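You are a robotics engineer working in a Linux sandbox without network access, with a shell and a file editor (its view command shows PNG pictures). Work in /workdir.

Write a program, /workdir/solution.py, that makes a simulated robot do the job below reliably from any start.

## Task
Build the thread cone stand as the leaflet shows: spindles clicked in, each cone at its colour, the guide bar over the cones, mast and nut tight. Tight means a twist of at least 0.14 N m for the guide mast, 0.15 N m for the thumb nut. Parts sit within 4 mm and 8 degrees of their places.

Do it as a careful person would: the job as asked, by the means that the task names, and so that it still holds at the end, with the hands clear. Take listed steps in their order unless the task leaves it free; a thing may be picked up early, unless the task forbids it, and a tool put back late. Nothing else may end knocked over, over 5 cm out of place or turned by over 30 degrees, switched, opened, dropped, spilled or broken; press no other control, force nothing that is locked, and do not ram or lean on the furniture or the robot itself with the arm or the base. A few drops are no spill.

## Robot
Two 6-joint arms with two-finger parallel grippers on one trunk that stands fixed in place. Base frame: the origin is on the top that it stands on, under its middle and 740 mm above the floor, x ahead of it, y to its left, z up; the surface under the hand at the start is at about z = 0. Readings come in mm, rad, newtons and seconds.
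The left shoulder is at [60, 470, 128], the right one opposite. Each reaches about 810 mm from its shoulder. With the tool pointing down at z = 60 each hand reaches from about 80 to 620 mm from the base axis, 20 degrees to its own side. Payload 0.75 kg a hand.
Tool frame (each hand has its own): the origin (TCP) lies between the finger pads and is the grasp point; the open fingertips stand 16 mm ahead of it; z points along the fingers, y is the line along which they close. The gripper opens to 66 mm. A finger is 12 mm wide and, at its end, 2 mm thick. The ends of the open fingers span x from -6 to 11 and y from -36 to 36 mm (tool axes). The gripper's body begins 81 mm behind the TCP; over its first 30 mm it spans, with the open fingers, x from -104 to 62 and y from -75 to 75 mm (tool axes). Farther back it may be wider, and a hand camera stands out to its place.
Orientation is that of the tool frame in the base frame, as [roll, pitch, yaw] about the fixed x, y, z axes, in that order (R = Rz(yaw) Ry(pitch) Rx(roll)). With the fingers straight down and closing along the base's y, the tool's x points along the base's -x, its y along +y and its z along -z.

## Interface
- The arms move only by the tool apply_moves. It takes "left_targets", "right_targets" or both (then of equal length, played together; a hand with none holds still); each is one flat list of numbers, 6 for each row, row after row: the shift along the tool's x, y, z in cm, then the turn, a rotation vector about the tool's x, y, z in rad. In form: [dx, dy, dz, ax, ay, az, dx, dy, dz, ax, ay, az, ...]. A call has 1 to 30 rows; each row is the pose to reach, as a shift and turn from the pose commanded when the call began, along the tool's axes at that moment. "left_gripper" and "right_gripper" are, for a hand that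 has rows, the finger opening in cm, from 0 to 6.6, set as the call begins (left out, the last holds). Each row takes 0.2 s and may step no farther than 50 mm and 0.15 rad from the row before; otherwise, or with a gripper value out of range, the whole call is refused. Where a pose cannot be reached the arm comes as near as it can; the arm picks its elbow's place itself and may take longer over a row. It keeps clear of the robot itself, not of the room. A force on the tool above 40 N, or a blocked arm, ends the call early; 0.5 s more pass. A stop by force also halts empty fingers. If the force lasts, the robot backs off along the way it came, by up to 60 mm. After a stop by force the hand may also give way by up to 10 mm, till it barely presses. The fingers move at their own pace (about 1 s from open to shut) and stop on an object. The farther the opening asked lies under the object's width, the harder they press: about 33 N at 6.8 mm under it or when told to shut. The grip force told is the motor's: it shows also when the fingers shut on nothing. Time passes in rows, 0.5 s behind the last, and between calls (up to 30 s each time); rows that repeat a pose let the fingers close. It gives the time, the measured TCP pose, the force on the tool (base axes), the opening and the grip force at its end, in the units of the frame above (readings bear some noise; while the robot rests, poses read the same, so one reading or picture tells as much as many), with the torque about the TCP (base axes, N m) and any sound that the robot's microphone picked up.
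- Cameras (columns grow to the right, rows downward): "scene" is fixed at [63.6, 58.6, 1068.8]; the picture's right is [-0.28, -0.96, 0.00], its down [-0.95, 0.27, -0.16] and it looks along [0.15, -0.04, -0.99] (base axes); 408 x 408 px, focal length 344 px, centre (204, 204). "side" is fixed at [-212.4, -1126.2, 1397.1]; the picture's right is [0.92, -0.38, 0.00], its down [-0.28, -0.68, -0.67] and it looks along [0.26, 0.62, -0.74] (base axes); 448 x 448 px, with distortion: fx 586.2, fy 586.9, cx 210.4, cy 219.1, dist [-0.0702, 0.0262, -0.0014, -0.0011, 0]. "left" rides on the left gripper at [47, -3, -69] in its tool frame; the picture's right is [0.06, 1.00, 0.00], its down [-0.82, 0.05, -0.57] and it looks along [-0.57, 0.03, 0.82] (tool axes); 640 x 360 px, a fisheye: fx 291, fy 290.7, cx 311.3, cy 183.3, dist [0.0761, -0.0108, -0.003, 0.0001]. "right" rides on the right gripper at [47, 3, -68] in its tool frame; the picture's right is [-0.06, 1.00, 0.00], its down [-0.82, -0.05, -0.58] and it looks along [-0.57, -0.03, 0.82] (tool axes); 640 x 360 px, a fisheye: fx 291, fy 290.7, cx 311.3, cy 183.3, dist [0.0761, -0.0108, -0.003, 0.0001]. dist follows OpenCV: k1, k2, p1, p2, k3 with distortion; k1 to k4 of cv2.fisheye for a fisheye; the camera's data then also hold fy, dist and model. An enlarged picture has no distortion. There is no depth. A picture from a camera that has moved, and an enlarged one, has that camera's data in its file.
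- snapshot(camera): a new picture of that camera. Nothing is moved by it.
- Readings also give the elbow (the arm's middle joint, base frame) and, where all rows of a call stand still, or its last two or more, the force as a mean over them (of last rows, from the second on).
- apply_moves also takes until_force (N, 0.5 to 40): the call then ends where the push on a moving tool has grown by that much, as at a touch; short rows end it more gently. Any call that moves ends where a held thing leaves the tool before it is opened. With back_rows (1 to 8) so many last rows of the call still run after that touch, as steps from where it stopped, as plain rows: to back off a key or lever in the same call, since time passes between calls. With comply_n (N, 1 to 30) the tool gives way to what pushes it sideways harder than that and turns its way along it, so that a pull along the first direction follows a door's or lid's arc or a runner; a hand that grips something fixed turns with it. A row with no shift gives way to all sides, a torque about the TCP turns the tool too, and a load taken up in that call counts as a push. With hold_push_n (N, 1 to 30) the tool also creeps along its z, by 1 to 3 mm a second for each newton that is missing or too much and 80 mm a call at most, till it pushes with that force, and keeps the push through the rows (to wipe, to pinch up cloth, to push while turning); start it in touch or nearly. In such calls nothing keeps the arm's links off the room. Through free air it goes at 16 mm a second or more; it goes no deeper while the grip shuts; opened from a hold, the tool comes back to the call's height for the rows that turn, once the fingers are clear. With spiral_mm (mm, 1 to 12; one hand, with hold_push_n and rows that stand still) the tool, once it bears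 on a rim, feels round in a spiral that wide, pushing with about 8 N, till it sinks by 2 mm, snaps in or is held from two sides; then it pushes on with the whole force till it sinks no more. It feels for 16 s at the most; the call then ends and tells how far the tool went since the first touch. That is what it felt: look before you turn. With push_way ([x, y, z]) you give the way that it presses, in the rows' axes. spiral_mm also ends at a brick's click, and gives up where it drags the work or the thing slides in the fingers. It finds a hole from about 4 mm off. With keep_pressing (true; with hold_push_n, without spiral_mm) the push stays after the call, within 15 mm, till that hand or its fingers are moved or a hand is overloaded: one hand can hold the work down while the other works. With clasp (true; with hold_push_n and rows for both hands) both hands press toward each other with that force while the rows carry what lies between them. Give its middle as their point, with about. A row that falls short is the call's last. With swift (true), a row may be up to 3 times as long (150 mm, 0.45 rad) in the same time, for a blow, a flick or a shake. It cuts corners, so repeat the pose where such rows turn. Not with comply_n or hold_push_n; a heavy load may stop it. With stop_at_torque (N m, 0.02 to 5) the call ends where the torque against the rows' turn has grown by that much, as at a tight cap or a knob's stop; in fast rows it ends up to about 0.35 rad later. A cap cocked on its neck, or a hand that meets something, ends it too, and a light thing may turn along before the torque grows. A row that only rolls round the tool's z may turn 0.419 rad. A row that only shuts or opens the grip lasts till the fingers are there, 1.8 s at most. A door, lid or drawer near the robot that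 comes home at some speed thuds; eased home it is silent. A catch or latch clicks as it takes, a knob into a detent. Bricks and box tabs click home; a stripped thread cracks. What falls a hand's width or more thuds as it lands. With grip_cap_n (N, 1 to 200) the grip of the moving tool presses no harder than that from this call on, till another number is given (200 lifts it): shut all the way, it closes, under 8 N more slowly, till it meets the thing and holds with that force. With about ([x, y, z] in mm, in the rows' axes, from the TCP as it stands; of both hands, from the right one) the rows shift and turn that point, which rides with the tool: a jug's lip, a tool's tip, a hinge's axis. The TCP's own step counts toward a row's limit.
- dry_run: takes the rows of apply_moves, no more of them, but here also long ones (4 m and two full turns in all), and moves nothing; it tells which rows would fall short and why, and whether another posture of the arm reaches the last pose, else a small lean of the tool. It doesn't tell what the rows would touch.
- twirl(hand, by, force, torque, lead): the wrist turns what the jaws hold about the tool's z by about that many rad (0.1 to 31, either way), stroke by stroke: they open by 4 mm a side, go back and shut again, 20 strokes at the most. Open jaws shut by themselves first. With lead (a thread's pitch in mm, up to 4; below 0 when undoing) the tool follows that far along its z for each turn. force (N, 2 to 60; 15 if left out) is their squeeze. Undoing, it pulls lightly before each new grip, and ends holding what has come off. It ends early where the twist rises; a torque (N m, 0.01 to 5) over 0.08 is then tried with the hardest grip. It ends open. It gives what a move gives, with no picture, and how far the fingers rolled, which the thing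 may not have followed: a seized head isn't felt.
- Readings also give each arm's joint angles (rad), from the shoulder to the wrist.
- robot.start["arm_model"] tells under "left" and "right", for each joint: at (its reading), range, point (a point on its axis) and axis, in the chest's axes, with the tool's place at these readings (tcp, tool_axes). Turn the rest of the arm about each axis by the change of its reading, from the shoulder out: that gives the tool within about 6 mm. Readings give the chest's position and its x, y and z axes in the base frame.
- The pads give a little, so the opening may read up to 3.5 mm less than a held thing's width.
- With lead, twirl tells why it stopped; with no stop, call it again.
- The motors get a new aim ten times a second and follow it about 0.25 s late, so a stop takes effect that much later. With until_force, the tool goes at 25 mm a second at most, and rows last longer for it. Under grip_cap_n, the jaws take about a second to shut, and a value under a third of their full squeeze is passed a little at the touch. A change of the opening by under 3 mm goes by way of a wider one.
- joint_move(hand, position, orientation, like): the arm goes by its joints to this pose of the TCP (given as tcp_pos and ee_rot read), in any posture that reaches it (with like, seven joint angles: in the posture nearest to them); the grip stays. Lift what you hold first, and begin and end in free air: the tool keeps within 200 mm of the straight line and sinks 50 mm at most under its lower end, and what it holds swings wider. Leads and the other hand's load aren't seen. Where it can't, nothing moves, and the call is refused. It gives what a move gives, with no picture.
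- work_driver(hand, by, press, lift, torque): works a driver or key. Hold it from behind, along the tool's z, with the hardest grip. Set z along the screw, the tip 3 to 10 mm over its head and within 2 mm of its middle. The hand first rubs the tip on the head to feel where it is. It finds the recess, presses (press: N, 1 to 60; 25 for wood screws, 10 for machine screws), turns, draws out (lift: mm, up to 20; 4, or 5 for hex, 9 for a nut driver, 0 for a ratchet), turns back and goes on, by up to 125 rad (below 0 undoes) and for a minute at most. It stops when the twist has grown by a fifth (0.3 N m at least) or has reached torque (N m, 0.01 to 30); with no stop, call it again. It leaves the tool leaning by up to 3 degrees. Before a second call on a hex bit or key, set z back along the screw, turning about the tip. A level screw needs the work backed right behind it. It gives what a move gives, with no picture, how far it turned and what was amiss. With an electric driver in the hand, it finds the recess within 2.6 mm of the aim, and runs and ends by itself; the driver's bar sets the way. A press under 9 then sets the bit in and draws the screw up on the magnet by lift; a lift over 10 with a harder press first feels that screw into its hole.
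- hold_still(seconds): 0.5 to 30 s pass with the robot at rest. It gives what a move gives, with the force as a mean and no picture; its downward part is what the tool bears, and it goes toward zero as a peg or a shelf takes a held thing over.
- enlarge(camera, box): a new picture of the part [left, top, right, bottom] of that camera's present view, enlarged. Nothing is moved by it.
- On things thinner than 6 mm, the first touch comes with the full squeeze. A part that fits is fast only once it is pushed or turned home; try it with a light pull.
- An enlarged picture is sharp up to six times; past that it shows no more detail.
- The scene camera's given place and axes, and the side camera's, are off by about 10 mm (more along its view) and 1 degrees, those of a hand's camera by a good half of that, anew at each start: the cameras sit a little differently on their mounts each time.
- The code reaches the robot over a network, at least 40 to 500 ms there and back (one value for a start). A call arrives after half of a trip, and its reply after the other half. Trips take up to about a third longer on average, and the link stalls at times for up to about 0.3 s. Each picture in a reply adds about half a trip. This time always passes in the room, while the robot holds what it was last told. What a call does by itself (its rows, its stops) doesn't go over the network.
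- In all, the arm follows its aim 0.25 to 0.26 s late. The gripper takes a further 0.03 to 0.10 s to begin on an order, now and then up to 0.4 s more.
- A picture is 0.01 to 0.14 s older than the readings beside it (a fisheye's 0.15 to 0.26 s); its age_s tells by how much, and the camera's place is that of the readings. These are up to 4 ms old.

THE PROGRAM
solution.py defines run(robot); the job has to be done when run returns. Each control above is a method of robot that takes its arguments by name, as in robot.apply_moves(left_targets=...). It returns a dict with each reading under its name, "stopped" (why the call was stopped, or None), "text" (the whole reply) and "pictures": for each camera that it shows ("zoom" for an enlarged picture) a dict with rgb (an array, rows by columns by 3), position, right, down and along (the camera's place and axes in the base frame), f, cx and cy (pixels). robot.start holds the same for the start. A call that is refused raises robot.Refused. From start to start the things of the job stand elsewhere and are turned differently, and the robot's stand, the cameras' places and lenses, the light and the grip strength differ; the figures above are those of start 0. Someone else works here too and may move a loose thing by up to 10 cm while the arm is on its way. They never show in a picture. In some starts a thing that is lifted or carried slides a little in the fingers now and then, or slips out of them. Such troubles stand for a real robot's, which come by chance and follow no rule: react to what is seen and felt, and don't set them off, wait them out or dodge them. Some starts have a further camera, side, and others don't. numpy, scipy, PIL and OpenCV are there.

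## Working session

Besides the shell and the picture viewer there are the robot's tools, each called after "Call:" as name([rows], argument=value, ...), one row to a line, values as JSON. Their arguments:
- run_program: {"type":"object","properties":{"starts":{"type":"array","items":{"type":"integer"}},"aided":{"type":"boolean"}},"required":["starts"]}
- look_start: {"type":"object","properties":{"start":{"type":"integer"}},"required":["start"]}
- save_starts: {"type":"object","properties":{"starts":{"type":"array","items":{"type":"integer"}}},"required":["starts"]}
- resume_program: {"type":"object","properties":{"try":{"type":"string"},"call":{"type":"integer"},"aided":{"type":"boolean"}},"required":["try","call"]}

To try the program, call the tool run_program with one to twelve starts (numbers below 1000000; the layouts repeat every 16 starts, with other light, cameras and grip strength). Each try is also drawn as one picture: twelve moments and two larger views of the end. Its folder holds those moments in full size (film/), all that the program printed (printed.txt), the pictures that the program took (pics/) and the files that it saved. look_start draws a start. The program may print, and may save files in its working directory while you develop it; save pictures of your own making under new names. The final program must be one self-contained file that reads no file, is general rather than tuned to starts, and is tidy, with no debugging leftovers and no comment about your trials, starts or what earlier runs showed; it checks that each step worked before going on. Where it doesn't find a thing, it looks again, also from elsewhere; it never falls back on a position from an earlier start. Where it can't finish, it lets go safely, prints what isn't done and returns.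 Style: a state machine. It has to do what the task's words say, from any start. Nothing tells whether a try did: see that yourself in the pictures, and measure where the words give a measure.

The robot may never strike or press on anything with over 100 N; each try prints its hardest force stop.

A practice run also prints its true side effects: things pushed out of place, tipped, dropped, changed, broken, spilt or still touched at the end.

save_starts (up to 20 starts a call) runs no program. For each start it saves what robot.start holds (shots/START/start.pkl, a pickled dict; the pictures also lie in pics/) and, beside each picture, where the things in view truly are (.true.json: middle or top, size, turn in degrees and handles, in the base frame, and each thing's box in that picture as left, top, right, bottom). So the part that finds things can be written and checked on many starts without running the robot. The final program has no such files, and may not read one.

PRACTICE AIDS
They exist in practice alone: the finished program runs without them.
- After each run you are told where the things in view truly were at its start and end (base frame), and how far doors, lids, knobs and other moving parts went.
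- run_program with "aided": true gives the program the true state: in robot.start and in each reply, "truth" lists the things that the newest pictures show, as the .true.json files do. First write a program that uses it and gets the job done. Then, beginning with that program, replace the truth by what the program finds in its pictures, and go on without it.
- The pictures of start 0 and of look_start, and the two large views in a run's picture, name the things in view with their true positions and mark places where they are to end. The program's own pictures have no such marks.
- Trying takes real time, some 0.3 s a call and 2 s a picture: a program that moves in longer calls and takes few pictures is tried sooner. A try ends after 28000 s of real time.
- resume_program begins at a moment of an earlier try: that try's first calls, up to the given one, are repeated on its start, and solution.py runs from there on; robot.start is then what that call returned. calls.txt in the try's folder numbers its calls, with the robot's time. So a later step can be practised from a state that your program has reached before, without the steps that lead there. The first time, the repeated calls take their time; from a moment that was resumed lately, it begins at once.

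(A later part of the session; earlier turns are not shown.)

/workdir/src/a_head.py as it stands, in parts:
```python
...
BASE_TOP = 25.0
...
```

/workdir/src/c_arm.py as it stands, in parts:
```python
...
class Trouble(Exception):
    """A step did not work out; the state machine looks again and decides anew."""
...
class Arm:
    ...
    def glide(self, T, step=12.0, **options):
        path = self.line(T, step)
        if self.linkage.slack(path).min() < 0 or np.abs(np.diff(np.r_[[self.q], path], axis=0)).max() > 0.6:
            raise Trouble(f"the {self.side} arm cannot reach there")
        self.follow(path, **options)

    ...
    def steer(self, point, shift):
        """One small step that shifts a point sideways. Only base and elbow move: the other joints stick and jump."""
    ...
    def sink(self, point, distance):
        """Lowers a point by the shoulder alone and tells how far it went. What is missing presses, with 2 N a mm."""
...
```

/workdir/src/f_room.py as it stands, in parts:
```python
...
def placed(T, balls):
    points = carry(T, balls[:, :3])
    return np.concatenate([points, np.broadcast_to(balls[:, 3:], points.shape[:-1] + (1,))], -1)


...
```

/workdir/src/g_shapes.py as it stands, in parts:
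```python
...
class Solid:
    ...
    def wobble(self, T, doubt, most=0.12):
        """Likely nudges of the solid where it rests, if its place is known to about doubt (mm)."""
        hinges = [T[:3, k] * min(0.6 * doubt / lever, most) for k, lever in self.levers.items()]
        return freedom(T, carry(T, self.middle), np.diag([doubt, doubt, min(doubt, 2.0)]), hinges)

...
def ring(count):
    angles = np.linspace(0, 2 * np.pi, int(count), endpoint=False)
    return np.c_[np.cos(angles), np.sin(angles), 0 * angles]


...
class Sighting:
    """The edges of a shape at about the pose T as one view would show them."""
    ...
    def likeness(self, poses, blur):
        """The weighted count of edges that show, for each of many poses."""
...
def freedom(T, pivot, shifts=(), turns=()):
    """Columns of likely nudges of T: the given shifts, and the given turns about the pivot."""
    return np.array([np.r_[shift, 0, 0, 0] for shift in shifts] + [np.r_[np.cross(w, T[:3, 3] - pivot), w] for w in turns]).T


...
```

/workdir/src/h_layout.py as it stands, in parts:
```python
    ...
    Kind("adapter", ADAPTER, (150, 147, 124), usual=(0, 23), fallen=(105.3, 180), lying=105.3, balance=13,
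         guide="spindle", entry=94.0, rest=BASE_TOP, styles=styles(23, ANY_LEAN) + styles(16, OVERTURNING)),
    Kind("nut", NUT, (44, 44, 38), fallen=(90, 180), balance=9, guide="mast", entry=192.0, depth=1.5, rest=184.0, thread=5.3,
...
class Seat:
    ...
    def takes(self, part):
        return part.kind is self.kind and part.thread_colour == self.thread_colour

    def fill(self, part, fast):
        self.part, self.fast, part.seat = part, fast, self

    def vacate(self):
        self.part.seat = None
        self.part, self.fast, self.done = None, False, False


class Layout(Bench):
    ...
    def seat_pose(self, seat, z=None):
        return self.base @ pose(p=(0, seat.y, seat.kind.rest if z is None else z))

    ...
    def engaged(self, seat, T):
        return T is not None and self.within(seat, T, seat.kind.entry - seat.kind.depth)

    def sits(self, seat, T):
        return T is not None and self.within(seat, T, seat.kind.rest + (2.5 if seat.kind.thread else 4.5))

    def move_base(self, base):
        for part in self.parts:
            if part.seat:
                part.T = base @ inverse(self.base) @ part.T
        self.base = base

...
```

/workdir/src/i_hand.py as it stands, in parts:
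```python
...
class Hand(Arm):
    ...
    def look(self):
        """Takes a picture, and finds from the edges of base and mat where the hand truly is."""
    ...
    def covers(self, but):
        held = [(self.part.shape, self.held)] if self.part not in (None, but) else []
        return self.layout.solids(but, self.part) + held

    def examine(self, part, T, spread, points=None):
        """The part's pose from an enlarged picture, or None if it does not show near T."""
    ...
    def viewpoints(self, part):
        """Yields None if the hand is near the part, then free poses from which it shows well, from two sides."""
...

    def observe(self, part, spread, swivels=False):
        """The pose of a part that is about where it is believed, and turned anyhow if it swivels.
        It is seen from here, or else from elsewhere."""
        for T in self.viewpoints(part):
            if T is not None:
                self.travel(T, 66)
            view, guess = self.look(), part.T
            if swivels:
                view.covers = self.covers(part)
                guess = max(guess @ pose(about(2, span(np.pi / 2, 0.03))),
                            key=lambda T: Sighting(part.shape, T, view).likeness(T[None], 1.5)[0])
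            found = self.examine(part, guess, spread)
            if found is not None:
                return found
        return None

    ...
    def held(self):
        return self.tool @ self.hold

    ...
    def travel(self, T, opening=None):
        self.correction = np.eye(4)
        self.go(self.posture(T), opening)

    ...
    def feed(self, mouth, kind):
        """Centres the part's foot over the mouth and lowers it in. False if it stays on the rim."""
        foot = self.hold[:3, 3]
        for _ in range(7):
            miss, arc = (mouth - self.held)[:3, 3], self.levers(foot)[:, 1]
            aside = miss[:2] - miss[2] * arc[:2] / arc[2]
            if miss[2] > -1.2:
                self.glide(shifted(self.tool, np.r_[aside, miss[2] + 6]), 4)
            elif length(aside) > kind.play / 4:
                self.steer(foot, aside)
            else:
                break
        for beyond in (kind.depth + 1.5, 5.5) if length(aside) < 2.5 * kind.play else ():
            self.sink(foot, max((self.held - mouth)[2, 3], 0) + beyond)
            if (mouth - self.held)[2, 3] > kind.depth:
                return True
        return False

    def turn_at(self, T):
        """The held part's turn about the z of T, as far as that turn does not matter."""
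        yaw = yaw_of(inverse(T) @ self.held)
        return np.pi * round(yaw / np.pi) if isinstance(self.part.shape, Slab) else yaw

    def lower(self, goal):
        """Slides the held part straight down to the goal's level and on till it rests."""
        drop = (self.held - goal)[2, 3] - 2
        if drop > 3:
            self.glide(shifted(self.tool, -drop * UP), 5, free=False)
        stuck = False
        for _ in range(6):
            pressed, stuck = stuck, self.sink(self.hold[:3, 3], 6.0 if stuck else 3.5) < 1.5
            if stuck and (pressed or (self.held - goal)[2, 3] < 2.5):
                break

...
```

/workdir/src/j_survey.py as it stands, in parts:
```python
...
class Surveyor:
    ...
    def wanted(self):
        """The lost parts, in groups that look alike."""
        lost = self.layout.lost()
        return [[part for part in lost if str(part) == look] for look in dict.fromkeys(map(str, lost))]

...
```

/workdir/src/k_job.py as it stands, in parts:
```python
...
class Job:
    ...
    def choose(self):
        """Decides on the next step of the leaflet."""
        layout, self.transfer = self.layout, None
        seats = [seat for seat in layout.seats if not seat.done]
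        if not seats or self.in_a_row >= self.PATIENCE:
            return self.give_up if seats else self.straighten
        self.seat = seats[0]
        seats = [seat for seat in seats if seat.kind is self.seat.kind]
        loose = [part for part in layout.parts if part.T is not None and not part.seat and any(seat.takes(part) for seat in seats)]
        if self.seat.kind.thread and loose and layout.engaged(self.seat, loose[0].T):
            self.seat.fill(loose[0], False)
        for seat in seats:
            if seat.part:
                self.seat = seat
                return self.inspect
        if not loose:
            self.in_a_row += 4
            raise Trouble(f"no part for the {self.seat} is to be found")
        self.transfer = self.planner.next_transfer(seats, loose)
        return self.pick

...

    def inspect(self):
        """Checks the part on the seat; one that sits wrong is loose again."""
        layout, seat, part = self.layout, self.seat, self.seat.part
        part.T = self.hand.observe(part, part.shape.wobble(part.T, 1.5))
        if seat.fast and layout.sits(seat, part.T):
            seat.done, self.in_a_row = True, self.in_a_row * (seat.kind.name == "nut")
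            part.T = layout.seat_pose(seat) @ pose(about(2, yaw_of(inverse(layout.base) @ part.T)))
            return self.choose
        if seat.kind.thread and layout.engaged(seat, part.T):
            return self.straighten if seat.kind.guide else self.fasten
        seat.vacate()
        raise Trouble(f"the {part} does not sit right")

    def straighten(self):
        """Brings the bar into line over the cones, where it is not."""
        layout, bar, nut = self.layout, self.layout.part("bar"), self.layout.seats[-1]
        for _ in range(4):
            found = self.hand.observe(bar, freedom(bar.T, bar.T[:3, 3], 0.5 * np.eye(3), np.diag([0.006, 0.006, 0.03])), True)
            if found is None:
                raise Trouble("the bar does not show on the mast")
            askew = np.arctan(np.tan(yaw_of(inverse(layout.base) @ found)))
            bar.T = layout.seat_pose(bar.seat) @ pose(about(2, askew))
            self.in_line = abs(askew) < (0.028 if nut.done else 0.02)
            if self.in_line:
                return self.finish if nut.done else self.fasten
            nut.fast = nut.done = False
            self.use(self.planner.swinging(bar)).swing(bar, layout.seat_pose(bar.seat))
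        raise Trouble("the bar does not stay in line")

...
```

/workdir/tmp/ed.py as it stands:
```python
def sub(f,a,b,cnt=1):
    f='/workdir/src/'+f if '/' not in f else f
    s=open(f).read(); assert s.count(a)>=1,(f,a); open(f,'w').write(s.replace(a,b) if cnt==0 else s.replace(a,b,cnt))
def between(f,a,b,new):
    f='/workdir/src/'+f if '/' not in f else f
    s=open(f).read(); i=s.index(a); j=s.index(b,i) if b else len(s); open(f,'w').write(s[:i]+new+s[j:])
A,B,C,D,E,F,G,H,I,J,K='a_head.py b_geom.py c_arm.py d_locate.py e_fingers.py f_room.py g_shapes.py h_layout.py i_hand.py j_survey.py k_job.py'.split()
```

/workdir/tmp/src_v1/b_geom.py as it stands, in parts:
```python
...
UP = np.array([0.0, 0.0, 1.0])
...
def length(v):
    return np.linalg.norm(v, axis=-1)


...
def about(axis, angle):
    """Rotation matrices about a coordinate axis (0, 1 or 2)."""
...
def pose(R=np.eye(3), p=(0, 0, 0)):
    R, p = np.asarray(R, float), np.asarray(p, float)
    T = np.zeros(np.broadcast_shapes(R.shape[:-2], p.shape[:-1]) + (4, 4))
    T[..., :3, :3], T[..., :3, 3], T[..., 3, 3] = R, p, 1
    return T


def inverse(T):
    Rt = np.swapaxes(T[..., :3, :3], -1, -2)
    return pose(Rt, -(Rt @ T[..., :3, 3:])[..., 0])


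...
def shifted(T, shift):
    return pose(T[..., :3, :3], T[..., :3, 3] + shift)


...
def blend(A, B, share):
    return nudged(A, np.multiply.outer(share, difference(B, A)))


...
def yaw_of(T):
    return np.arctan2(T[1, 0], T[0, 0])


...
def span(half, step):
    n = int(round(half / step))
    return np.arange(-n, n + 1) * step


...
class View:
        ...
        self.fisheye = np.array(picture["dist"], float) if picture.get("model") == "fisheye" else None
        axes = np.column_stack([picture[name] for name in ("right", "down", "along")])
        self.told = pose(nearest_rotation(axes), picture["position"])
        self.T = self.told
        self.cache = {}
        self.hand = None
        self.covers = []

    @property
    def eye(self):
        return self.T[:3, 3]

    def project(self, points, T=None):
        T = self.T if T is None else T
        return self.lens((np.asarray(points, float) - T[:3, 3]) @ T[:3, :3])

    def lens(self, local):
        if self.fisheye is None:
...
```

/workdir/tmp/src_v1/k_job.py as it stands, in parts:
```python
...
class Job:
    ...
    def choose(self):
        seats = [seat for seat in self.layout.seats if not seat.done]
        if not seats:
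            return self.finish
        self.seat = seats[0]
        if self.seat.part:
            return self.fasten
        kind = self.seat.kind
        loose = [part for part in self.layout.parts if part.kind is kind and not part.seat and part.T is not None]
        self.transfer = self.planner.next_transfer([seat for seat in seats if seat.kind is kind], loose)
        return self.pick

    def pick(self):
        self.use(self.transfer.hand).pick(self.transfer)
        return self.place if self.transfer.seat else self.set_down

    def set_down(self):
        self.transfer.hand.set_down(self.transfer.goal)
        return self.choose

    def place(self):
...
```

```bash
cd /workdir/tmp; cat > e5.py <<'EOF'
from ed import *
between(I,'    def observe(self','    @property\n    def held','''    def observe(self, part, guesses, spread, wanted=lambda T: True):
        """The pose of a part that is near one of the guesses, or None.
        Unless it shows as wanted from here, it is also looked at from elsewhere."""
        seen = None
        for T in self.viewpoints(part):
            if T is not None:
                self.travel(T, 66)
            view = self.look()
            view.covers = self.covers(part)
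            guess = max(guesses, key=lambda T: Sighting(part.shape, T, view).likeness(T[None], 1.5)[0])
            found = self.examine(part, guess, spread)
            if found is not None and wanted(found):
                return found
            seen = seen if found is None else found
        return seen

''')
between(I,'''        for beyond in (kind.depth + 1.5, 5.5)''','    def turn_at','''        if length(aside) > 2.5 * kind.play:
            return False
        self.sink(foot, max((self.held - mouth)[2, 3], 0) + min(kind.depth, 3) + 1.5)
        met = self.held[:3, 3]
        for nudge in np.r_[np.zeros((1, 3)), 1.5 * ring(6)]:
            sunk = (mouth - self.held)[2, 3]
            if sunk > kind.depth or (nudge.any() and sunk < 2):
                break
            if nudge.any():
                self.steer(foot, (met + nudge - self.held[:3, 3])[:2])
            self.sink(foot, 5.5)
        return (mouth - self.held)[2, 3] > kind.depth

''')
sub(I,'''"""Centres the part's foot over the mouth and lowers it in. False if it stays on the rim."""''','''"""Centres the part's foot over the mouth and lowers it in, wiggling if it catches. False if it stays out."""''')
between(I,'''        drop = (self.held - goal)[2, 3] - 2
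''','''        stuck = False
''','''        start, drop = self.tool, (self.held - goal)[2, 3] - 2
        for stage in np.linspace(0, drop, int(drop / 22) + 2)[1:] if drop > 3 else ():
            self.glide(shifted(start, -stage * UP), 5, free=False)
            if (start - self.tool)[2, 3] < stage - 6:
                break
''')
sub(H,'guide="spindle", entry=94.0, rest=BASE_TOP,','guide="spindle", entry=94.0, depth=5.5, rest=BASE_TOP,')
sub(H,'''    def move_base(self''','''    def turned_seat(self, seat, T):
        """The seat's pose, turned about its axis as the pose T is."""
        return self.seat_pose(seat) @ pose(about(2, yaw_of(inverse(self.base) @ T)))

    def crowds(self, part, seat):
        """Whether a loose part takes up room that the seat's part needs."""
        balls = placed(part.T, part.shape.balls())
        return (length(balls[:, :2] - self.seat_pose(seat)[:2, 3]) - balls[:, 3]).min() < seat.kind.shape.radius + 2

    def move_base(self''')
between(K,'''        if self.seat.kind.thread and loose''','''        self.transfer = self.planner''','''        kind = self.seat.kind
        for seat in seats:
            there = [part for part in loose if seat.takes(part) and (layout.engaged if kind.thread else layout.sits)(seat, part.T)]
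            if there and not seat.part and kind.name != "spindle":
                seat.fill(there[0], not kind.thread)
            if seat.part:
                self.seat = seat
                return self.inspect
        if not loose:
            self.in_a_row += 4
            raise Trouble(f"no part for the {self.seat} is to be found")
        loose = [part for part in loose if any(layout.crowds(part, seat) for seat in seats)] or loose
''')
between(K,'''    def inspect(self):''','''    def straighten(self)''','''    def inspect(self):
        """Checks the part on the seat, where it may have slid down; one that sits wrong is loose again."""
        layout, seat, part = self.layout, self.seat, self.seat.part
        rest, check = layout.turned_seat(seat, part.T), layout.engaged if seat.kind.thread and not seat.fast else layout.sits
        steps = 0 if seat.kind.thread else int(length((part.T - rest)[:3, 3]) / 2)
        guesses = blend(part.T, rest, np.linspace(0, 1, steps + 1))
        part.T = self.hand.observe(part, guesses, part.shape.wobble(part.T, 1.5), lambda T: check(seat, T))
        if seat.fast and layout.sits(seat, part.T):
            seat.done, self.in_a_row = True, self.in_a_row * (seat.kind.name == "nut")
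            part.T = layout.turned_seat(seat, part.T)
            return self.choose
        if seat.kind.thread and layout.engaged(seat, part.T):
            return self.straighten if seat.kind.guide else self.fasten
        seat.vacate()
        raise Trouble(f"the {part} does not sit right")

''')
sub(K,'''            found = self.hand.observe(bar, freedom(bar.T, bar.T[:3, 3], 0.5 * np.eye(3), np.diag([0.006, 0.006, 0.03])), True)
''','''            spread = freedom(bar.T, bar.T[:3, 3], 0.5 * np.eye(3), np.diag([0.006, 0.006, 0.03]))
            found = self.hand.observe(bar, bar.T @ pose(about(2, span(np.pi / 2, 0.03))), spread)
''')
EOF
python e5.py; cd ..; sed -n '/def choose/,/def pick/p' src/k_job.py; cat src/g_shapes.py | sed -n '1,222p'; grep -n "def blend" -A8 src/b_geom.py;  grep -n "def yaw_of" -A4 src/b_geom.py
```

```text
    def choose(self):
        """Decides on the next step of the leaflet."""
        layout, self.transfer = self.layout, None
        seats = [seat for seat in layout.seats if not seat.done]
        if not seats or self.in_a_row >= self.PATIENCE:
            return self.give_up if seats else self.straighten
        self.seat = seats[0]
        seats = [seat for seat in seats if seat.kind is self.seat.kind]
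        loose = [part for part in layout.parts if part.T is not None and not part.seat and any(seat.takes(part) for seat in seats)]
        kind = self.seat.kind
        for seat in seats:
            there = [part for part in loose if seat.takes(part) and (layout.engaged if kind.thread else layout.sits)(seat, part.T)]
            if there and not seat.part and kind.name != "spindle":
                seat.fill(there[0], not kind.thread)
            if seat.part:
                self.seat = seat
                return self.inspect
        if not loose:
            self.in_a_row += 4
            raise Trouble(f"no part for the {self.seat} is to be found")
        loose = [part for part in loose if any(layout.crowds(part, seat) for seat in seats)] or loose
        self.transfer = self.planner.next_transfer(seats, loose)
        return self.pick

    def pick(self):


# ---------------------------------------------------------------- shapes, and fitting them to pictures

class Solid:
    """A shape that stands on its origin. It looks the same after each of its turns about z."""

    def __init__(self, radius, height, turns):
        self.radius, self.height = radius, height
        self.middle, self.reach = UP * height / 2, np.hypot(radius, height / 2)
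        self.turns = pose(about(2, turns))

    def resting(self, x, y, level, azimuth=0.0, tilt=0.0):
        """Its pose on a level surface with its middle over x, y and its top tilted toward the azimuth."""
        R = about(2, azimuth) @ about(1, tilt)
        return pose(R, np.r_[np.array([x, y]) - (R @ self.middle)[:2], level - (self.corners @ R[2]).min()])

    def wobble(self, T, doubt, most=0.12):
        """Likely nudges of the solid where it rests, if its place is known to about doubt (mm)."""
        hinges = [T[:3, k] * min(0.6 * doubt / lever, most) for k, lever in self.levers.items()]
        return freedom(T, carry(T, self.middle), np.diag([doubt, doubt, min(doubt, 2.0)]), hinges)

    def apart(self, A, B):
        """How far the solid's ends lie apart in two poses."""
        return length(carry(A, self.ends) - carry(B, self.ends)).max(-1)


class Slab(Solid):
    """A box that is long in y, with rings (y, radius) drawn on its top."""

    def __init__(self, width, long, height, rings=()):
        super().__init__(np.hypot(width, long) / 2, height, [0, np.pi])
        self.half, self.rings = np.array([width, long, height]) / 2, rings
        self.corners = self.middle + grid(*[(-1, 1)] * 3) * self.half
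        self.ends = np.array([(0, -long / 2, 0), (0, long / 2, 0), (0, 0, height)], float)
        self.hull, self.levers = self.corners, {0: 2 * long, 1: long, 2: long / 2}
        self.body = grid(np.array([-0.3, 0.3]) * width, np.linspace(-0.47, 0.47, 10) * long, [height])

    def radius_at(self, z):
        return self.half[0] + 0 * z

    def outline(self, eye):
        points, tangents, contour = [], [], []
        seen = np.sign(eye - self.middle) * (np.abs(eye - self.middle) > self.half)
        for along in range(3):
            i, j = (along + 1) % 3, (along + 2) % 3
            count = int(np.clip(2 * self.half[along] / 2.5, 2, 44))
            for a, b in grid((-1, 1), (-1, 1)):
                if seen[i] == a or seen[j] == b:
                    run = np.zeros((count, 3))
                    run[:, along], run[:, i], run[:, j] = cells(1, count / 2), a, b
                    points.append(self.middle + run * self.half), tangents.append(np.eye(3)[along] + 0 * run)
                    contour.append(np.full(count, (seen[i] == a) != (seen[j] == b)))
        for y, radius in self.rings if eye[2] > self.height + 0.2 * length(eye) else ():
            radial = ring(16)
            points.append(radius * radial + (0, y, self.height)), tangents.append(np.cross(UP, radial))
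            contour.append(np.ones(16, bool))
        return (np.concatenate(column) for column in (points, tangents, contour))

    def hides(self, eye, points, margin=0.0):
        sight = unit(eye - points) + 1e-9
        low, high = ((self.middle + side * (self.half + margin) - points) / sight for side in (-1, 1))
        enters, leaves = np.minimum(low, high).max(1), np.maximum(low, high).min(1)
        return (leaves > np.maximum(enters, 0.7)) & (enters < length(eye - points))

    def blocks(self, T):
        return [block(T @ pose(p=self.middle), self.half)]

    def balls(self):
        radius = 1.2 * self.half[2]
        spots = grid(np.array([-1, 1]) * (self.half[0] - 0.7 * radius), span(self.half[1] - radius, 12), [self.half[2]])
        return np.c_[spots, np.full(len(spots), radius)]


def ring(count):
    angles = np.linspace(0, 2 * np.pi, int(count), endpoint=False)
    return np.c_[np.cos(angles), np.sin(angles), 0 * angles]


class Round(Solid):
    """A solid of revolution about z. The profile (radius, z) runs from the foot to the top."""

    def __init__(self, profile, bores=(), cuts=(), crease=0.85):
        self.profile = np.array([(0, profile[0][1]), *profile, (0, profile[-1][1])], float)
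        super().__init__(*self.profile.max(0), np.arange(36) * np.pi / 18)
        self.bores, self.crease = bores, crease
        self.corners = np.array([(side * radius, 0, z) for radius, z in self.profile for side in (-1, 1)])
        self.ends = np.outer([0, self.height], UP)
        self.hull = np.concatenate([radius * ring(8) + z * UP for radius, z in self.profile[1:-1]])
        self.body = np.concatenate([0.7 * self.radius_at(z) * ring(5) + z * UP for z in self.height * np.array([0.15, 0.3, 0.5, 0.8])])
        self.levers = {0: self.reach, 1: self.reach}
        self.cuts = (0, *cuts, self.height)
        run = unit(np.diff(self.profile, axis=0))
        self.normals = np.c_[run[:, 1], -run[:, 0]]

    def radius_at(self, z):
        return np.interp(z, self.profile[:, 1] + 1e-4 * np.arange(len(self.profile)), self.profile[:, 0])

    def holds(self, points, margin=0.0):
        z = points[..., 2]
        within = np.hypot(points[..., 0], points[..., 1]) < self.radius_at(np.clip(z, 0.01, self.height - 0.01)) + margin
        return within & (z > -margin) & (z < self.height + margin)

    def outline(self, eye):
        """Points of the edges that may show from the eye, their tangents, and whether they lie on the contour."""
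        points, tangents, contour = [], [], []

        def facing(k, radial, point):
            return ((eye - point) * (self.normals[k, 0] * radial + self.normals[k, 1] * UP)).sum(-1) > 0

        for k, (radius, z) in enumerate(self.profile[1:-1]):
            radial = ring(np.clip(2.2 * radius, 12, 36))
            circle = radius * radial + z * UP
            below, above = facing(k, radial, circle), facing(k + 1, radial, circle)
            convex = self.normals[k, 0] * self.normals[k + 1, 1] > self.normals[k, 1] * self.normals[k + 1, 0]
            shown = (below != above) & convex | below & above & (self.normals[k] @ self.normals[k + 1] < self.crease)
            points.append(circle[shown]), tangents.append(np.cross(UP, radial[shown])), contour.append((below != above)[shown])
        for radius, z in self.bores:
            if (eye[2] - z) * (1 if z else -1) > 0.25 * length(eye):
                radial = ring(np.clip(2.2 * radius, 12, 36))
                points.append(radius * radial + z * UP), tangents.append(np.cross(UP, radial)), contour.append(radial[:, 0] > 2)
        for (r0, z0), (r1, z1), (outward, upward) in zip(self.profile, self.profile[1:], self.normals):
            cosine = (outward * r0 + upward * (z0 - eye[2])) / max(outward * np.hypot(eye[0], eye[1]), 1e-9)
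            if z1 - z0 > 2.5 and abs(cosine) < 0.97:
                count = int(np.clip((z1 - z0) / 3.5, 2, 16))
                share = (np.arange(count)[:, None] + 0.5) / count
                for angle in np.arctan2(eye[1], eye[0]) + np.arccos(cosine) * np.array([-1, 1]):
                    radial = np.array([np.cos(angle), np.sin(angle), 0])
                    a, b = r0 * radial + z0 * UP, r1 * radial + z1 * UP
                    points.append(a + (b - a) * share), tangents.append(unit(b - a) + 0 * share), contour.append(share[:, 0] > 0)
        points, tangents, contour = (np.concatenate(column) for column in (points, tangents, contour))
        shown = ~self.hides(eye, points, -0.25)
        return points[shown], tangents[shown], contour[shown]

    def hides(self, eye, points, margin=0.0):
        """Whether the solid stands between the eye and the points."""
        sight = unit(eye - points)
        beyond = np.maximum(((self.middle - points) * sight).sum(-1) - self.reach, 0)
        steps = np.minimum(beyond[:, None] + np.linspace(0.7, 2 * self.reach, 70), length(eye - points)[:, None])
        return self.holds(points[:, None] + sight[:, None] * steps[..., None], margin).any(1)

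    def blocks(self, T):
        """Cylinders that cover the solid."""
        levels = self.cuts
        radii = [self.radius_at(np.linspace(a + 0.1, b - 0.1, 12)).max() for a, b in zip(levels, levels[1:])]
        return [block(T @ pose(p=(0, 0, (a + b) / 2)), (r, r, (b - a) / 2), True) for a, b, r in zip(levels, levels[1:], radii)]

    def balls(self):
        """Small balls on the surface, for keeping the part clear of others while it is carried."""
        levels = np.linspace(3, self.height - 3, int(self.height / max(7, 0.6 * self.radius)) + 2)
        if self.radius < 4:
            return np.array([(0, 0, z, self.radius) for z in levels])
        return np.array([((r - 3) * np.cos(a), (r - 3) * np.sin(a), z, 3) for z, r in zip(levels, self.radius_at(levels))
                         for a in np.linspace(0, 2 * np.pi, int(4 + r / 2.5), endpoint=False)])


def fingers_hide(tool, opening, eye, points, margin=1.2):
    """Whether a finger stands between the eye and the points (all in the world)."""
    eye, points = carry(inverse(tool), eye), carry(inverse(tool), points)
    z = np.linspace(15.4 + margin, -60, 52)
    share = (z - eye[2]) / np.maximum(points[:, 2:] - eye[2], 1e-6)
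    x, y = (eye[k] + (points[:, k:k + 1] - eye[k]) * share for k in (0, 1))
    depth = np.maximum(15.4 - z, 0)
    return ((share > 0) & (share < 1) & (x > -1.3 - 0.365 * depth - margin) & (x < 8.7 + 0.2 * depth + margin)
            & (np.abs(y) > opening / 2 + 0.1 * depth - margin) & (np.abs(y) < opening / 2 + 1.4 + 0.45 * depth + margin)).any(1)


def edge_field(view, blur):
    """How clearly and in what direction (doubled angle) the picture has an edge near each pixel."""
    if "edges" not in view.cache:
        image = cv2.GaussianBlur(np.log(view.rgb + 25), (0, 0), 1.1)
        gx, gy = cv2.Sobel(image, -1, 1, 0, ksize=3) / 8, cv2.Sobel(image, -1, 0, 1, ksize=3) / 8
        field = np.dstack([(gx * gx - gy * gy).mean(-1), 2 * (gx * gy).mean(-1)])
        strength = length(field)
        nearby = cv2.dilate(strength, np.ones((5, 5), np.uint8))
        view.cache["edges"] = (field / (nearby + 0.008 ** 2)[..., None]).astype(np.float32)
    blur = 1.2 ** round(np.log(blur) / np.log(1.2))
    if blur not in view.cache:
        view.cache[blur] = cv2.GaussianBlur(view.cache["edges"], (0, 0), blur) * np.float32(np.hypot(blur, 0.9) / 0.9)
    return view.cache[blur]


class Sighting:
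    """The edges of a shape at about the pose T as one view would show them."""

    def __init__(self, shape, T, view, whole=False):
        self.view = view
        self.points, self.tangents, self.contour = shape.outline(carry(inverse(T), view.eye))
        world = carry(T, self.points)
        shown = np.ones(len(world), bool) if whole else view.inside(view.project(world), 3) & ~view.hidden(world)
        self.points, self.tangents, self.contour = self.points[shown], self.tangents[shown], self.contour[shown]
        self.weights = np.where(self.contour, 1.0, 0.6)
        self.scale = view.scale(np.median(world[shown], 0) if shown.any() else T[:3, 3])
        self.along = unit(view.project(carry(T, self.points + 0.1 * self.tangents)) - view.project(carry(T, self.points)))
        self.normals = self.along @ np.array([[0.0, -1.0], [1.0, 0.0]])

    def likeness(self, poses, blur):
        """The weighted count of edges that show, for each of many poses."""
        if len(poses) > 500:
            return np.concatenate([self.likeness(poses[k:k + 500], blur) for k in range(0, len(poses), 500)])
        uv = self.view.project(carry(poses, self.points))
        field = sample(edge_field(self.view, np.clip(blur * self.scale, 0.8, 9)), uv)
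        nx, ny = self.normals.T
        return (np.minimum(field[..., 0] * (nx * nx - ny * ny) + field[..., 1] * 2 * nx * ny, 1) * self.view.inside(uv)) @ self.weights

    def measure(self, T, reach):
        """The pixel of the likeliest edge for each point, and how clear that edge is (0 to 1)."""
        uv = self.view.project(carry(T, self.points))
        reach = np.clip(reach * self.scale, 1.5, 25)
        offsets, rows = span(reach + 3, 0.5), np.arange(len(uv))
        strips = uv[:, None, None] + self.normals[:, None, None] * offsets[:, None, None] + self.along[:, None, None] * span(2, 1)[:, None]
        profiles = sample(self.view.rgb, strips).mean(2)
        slopes = 2 * length(gaussian_filter1d(profiles, 2.0, axis=1, order=1)) / (length(profiles) + 43)
        clear = slopes / (slopes + 0.012)
        peaks = (slopes > np.roll(slopes, 1, 1)) & (slopes >= np.roll(slopes, -1, 1)) & (np.abs(offsets) <= reach)
        merit = clear * peaks * np.exp(-0.7 * (offsets / reach) ** 2)
        j = merit[:, 1:-1].argmax(1) + 1
        shift = offsets[j] + 0.5 * summit(*(slopes[rows, j + k] for k in (-1, 0, 1)))
        return uv + self.normals * shift[:, None], np.clip(2.2 * clear[rows, j] - 0.35, 0, 1) * peaks[rows, j]


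def freedom(T, pivot, shifts=(), turns=()):
81:def blend(A, B, share):
82-    return nudged(A, np.multiply.outer(share, difference(B, A)))
83-
84-
85-def flat_pose(x, y, yaw, z=0.0):
86-    return pose(about(2, yaw), (x, y, z))
87-
88-
89-def yaw_of(T):
89:def yaw_of(T):
90-    return np.arctan2(T[1, 0], T[0, 0])
91-
92-
93-def axis_pose(foot, axis):
```

```bash
cd /workdir && ls && wc -l src/*
```

```text
build.sh
dev
pics
runs
shots
solution.py
src
start0
tmp
    26 src/a_head.py
   202 src/b_geom.py
   375 src/c_arm.py
   223 src/d_locate.py
    49 src/e_fingers.py
   149 src/f_room.py
   282 src/g_shapes.py
   359 src/h_layout.py
   431 src/i_hand.py
   261 src/j_survey.py
   218 src/k_job.py
  2575 total
```

```bash
cd /workdir && cat src/k_job.py
```

```text
# ---------------------------------------------------------------- the state machine

class Job:
    """Each state is a method that does its work and returns the next state."""

    PATIENCE = 16

    def __init__(self, robot):
        self.link, self.layout = Link(robot), Layout()
        self.hands = [Hand(self.link, side, self.layout) for side in ("left", "right")]
        self.layout.shoulders = [hand.linkage.shoulder for hand in self.hands]
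        self.planner, self.surveyor = Planner(self.layout, self.hands), Surveyor(self.layout)
        self.hand, self.seat, self.transfer = self.hands[0], None, None
        self.troubles = self.in_a_row = 0
        self.in_line = False

    def run(self, state):
        while state:
            try:
                state = state()
            except (Trouble, ArithmeticError, IndexError, ValueError, cv2.error) as trouble:
                print(f"{state.__name__}: {trouble}")
                self.troubles += 1
                self.in_a_row += 1
                state = self.recover if self.in_a_row < self.PATIENCE else self.give_up

    def use(self, hand):
        """Only one arm is over the table at a time."""
        if hand is not self.hand:
            self.hand.park()
        self.hand = hand
        return hand

    def begin(self):
        for hand in self.hands:
            self.hand = hand
            hand.withdraw()
        return self.survey

    def survey(self):
        """Looks over the table with the fixed cameras."""
        for hand in self.hands:
            hand.park()
        self.transfer = None
        for camera in ("scene", "side"):
            if camera in self.link.robot.start["pictures"] and (camera == "scene" or self.layout.lost()):
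                self.surveyor.survey(camera, table_view(self.link, camera))
        return self.search if self.layout.base is None else self.calibrate

    def calibrate(self):
        for k, hand in enumerate(self.hands):
            if hand.calibration.mount_sighting is None:
                self.use(hand).calibrate()
                self.layout.shoulders[k] = hand.linkage.shoulder + hand.calibration.theta[10:13]
        return self.search if self.layout.lost() else self.choose

    def search(self):
        """Looks for what is lost with the hands' cameras."""
        for hand in self.hands:
            for q in hand.lookouts():
                if self.layout.base is None:
                    self.use(hand).go(q, 66)
                    if self.surveyor.anchor(hand.aimed(self.link.picture(hand.side)), hand.calibration.doubt(hand.q)):
                        return self.survey
                elif self.layout.lost():
                    self.use(hand).go(q, 66)
                    self.surveyor.take_stock(Finder(self.layout, hand.look()), self.troubles > 0)
        return self.give_up if self.layout.base is None else self.choose

    def choose(self):
        """Decides on the next step of the leaflet."""
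        layout, self.transfer = self.layout, None
        seats = [seat for seat in layout.seats if not seat.done]
        if not seats or self.in_a_row >= self.PATIENCE:
            return self.give_up if seats else self.straighten
        self.seat = seats[0]
        seats = [seat for seat in seats if seat.kind is self.seat.kind]
        loose = [part for part in layout.parts if part.T is not None and not part.seat and any(seat.takes(part) for seat in seats)]
        kind = self.seat.kind
        for seat in seats:
            there = [part for part in loose if seat.takes(part) and (layout.engaged if kind.thread else layout.sits)(seat, part.T)]
            if there and not seat.part and kind.name != "spindle":
                seat.fill(there[0], not kind.thread)
            if seat.part:
                self.seat = seat
                return self.inspect
        if not loose:
            self.in_a_row += 4
            raise Trouble(f"no part for the {self.seat} is to be found")
        loose = [part for part in loose if any(layout.crowds(part, seat) for seat in seats)] or loose
        self.transfer = self.planner.next_transfer(seats, loose)
        return self.pick

    def pick(self):
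        self.use(self.transfer.hand).pick(self.transfer)
        return self.place if self.transfer.seat else self.set_down

    def set_down(self):
        self.hand.set_down(self.transfer.goal)
        self.in_a_row += 1
        return self.choose

    def place(self):
        hand, seat = self.hand, self.transfer.seat
        self.link.heard.clear()
        hand.enter(seat)
        if seat.kind.name == "nut":
            hand.stroke()
        else:
            hand.lower(self.layout.seat_pose(seat, seat.kind.rest + seat.kind.thread))
        if seat.kind.name == "spindle":
            hand.click()
        return self.let_go

    def let_go(self):
        hand, self.seat = self.hand, self.transfer.seat
        hand.part.T = hand.held
        self.seat.fill(hand.part, False)
        hand.release(hand.grasp.opening)
        self.seat.fast = hand.clicked() if self.seat.kind.name == "spindle" else not self.seat.kind.thread
        return self.inspect

    def inspect(self):
        """Checks the part on the seat, where it may have slid down; one that sits wrong is loose again."""
        layout, seat, part = self.layout, self.seat, self.seat.part
        rest, check = layout.turned_seat(seat, part.T), layout.engaged if seat.kind.thread and not seat.fast else layout.sits
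        steps = 0 if seat.kind.thread else int(length((part.T - rest)[:3, 3]) / 2)
        guesses = blend(part.T, rest, np.linspace(0, 1, steps + 1))
        part.T = self.hand.observe(part, guesses, part.shape.wobble(part.T, 1.5), lambda T: check(seat, T))
        if seat.fast and layout.sits(seat, part.T):
            seat.done, self.in_a_row = True, self.in_a_row * (seat.kind.name == "nut")
            part.T = layout.turned_seat(seat, part.T)
            return self.choose
        if seat.kind.thread and layout.engaged(seat, part.T):
            return self.straighten if seat.kind.guide else self.fasten
        seat.vacate()
        raise Trouble(f"the {part} does not sit right")

    def straighten(self):
        """Brings the bar into line over the cones, where it is not."""
        layout, bar, nut = self.layout, self.layout.part("bar"), self.layout.seats[-1]
        for _ in range(4):
            spread = freedom(bar.T, bar.T[:3, 3], 0.5 * np.eye(3), np.diag([0.006, 0.006, 0.03]))
            found = self.hand.observe(bar, bar.T @ pose(about(2, span(np.pi / 2, 0.03))), spread)
            if found is None:
                raise Trouble("the bar does not show on the mast")
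            askew = np.arctan(np.tan(yaw_of(inverse(layout.base) @ found)))
            bar.T = layout.seat_pose(bar.seat) @ pose(about(2, askew))
            self.in_line = abs(askew) < (0.028 if nut.done else 0.02)
            if self.in_line:
                return self.finish if nut.done else self.fasten
            nut.fast = nut.done = False
            self.use(self.planner.swinging(bar)).swing(bar, layout.seat_pose(bar.seat))
        raise Trouble("the bar does not stay in line")

    def fasten(self):
        """One stroke on the mast or the nut."""
        seat, self.in_line = self.seat, False
        seat.strokes += 1
        if seat.strokes > 25:
            return self.give_up
        hand, T = self.planner.screwing(seat)
        seat.fast = self.use(hand).screw(seat.part, T)
        seat.part.T = self.layout.seat_pose(seat, max(seat.part.T[2, 3] - 1, seat.kind.rest))
        return self.inspect

    def recover(self):
        """After any trouble: saves a part that is still held; else gets clear and looks anew."""
        hand, transfer = self.hand, self.transfer
        if hand.holds_something:
            transfer.troubles += 1
            if transfer.seat and self.layout.engaged(transfer.seat, hand.held):
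                return self.let_go
            return self.carry_on if transfer.troubles < 5 else self.put_away
        if transfer:
            transfer.part.failures += 1
        if hand.part:
            hand.part.T = None
        hand.back_off()
        return self.survey

    def carry_on(self):
        self.hand.regain()
        return self.place if self.transfer.seat else self.set_down

    def put_away(self):
        """Sets down a part that does not get to its goal, to take it anew."""
        hand, part = self.hand, self.hand.part
        part.failures += 1
        spot = self.planner.refuge(hand) if self.transfer.troubles < 8 else None
        if spot is not None and self.transfer.troubles < 6:
            hand.set_down(spot)
            return self.survey
        if spot is not None:
            hand.travel(shifted(hand.tool_for(spot, [60]), 60 * UP))
        hand.lay_down()
        return self.survey

    def give_up(self):
        hand = self.hand
        if self.in_a_row < self.PATIENCE + 2:
            hand.lay_down() if hand.holds_something else hand.back_off()
        return self.finish

    def finish(self):
        if self.in_a_row < self.PATIENCE + 4:
            self.hand.park()
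        missing = [str(seat) for seat in self.layout.seats if not seat.done] if self.layout.seats else ["all (no base found)"]
        missing += [] if self.in_line else ["bar in line over the cones"]
        print("Not done: " + ", ".join(missing) if missing else "The stand is built.")
        return None


def run(robot):
    job = Job(robot)
    job.run(job.begin)
```

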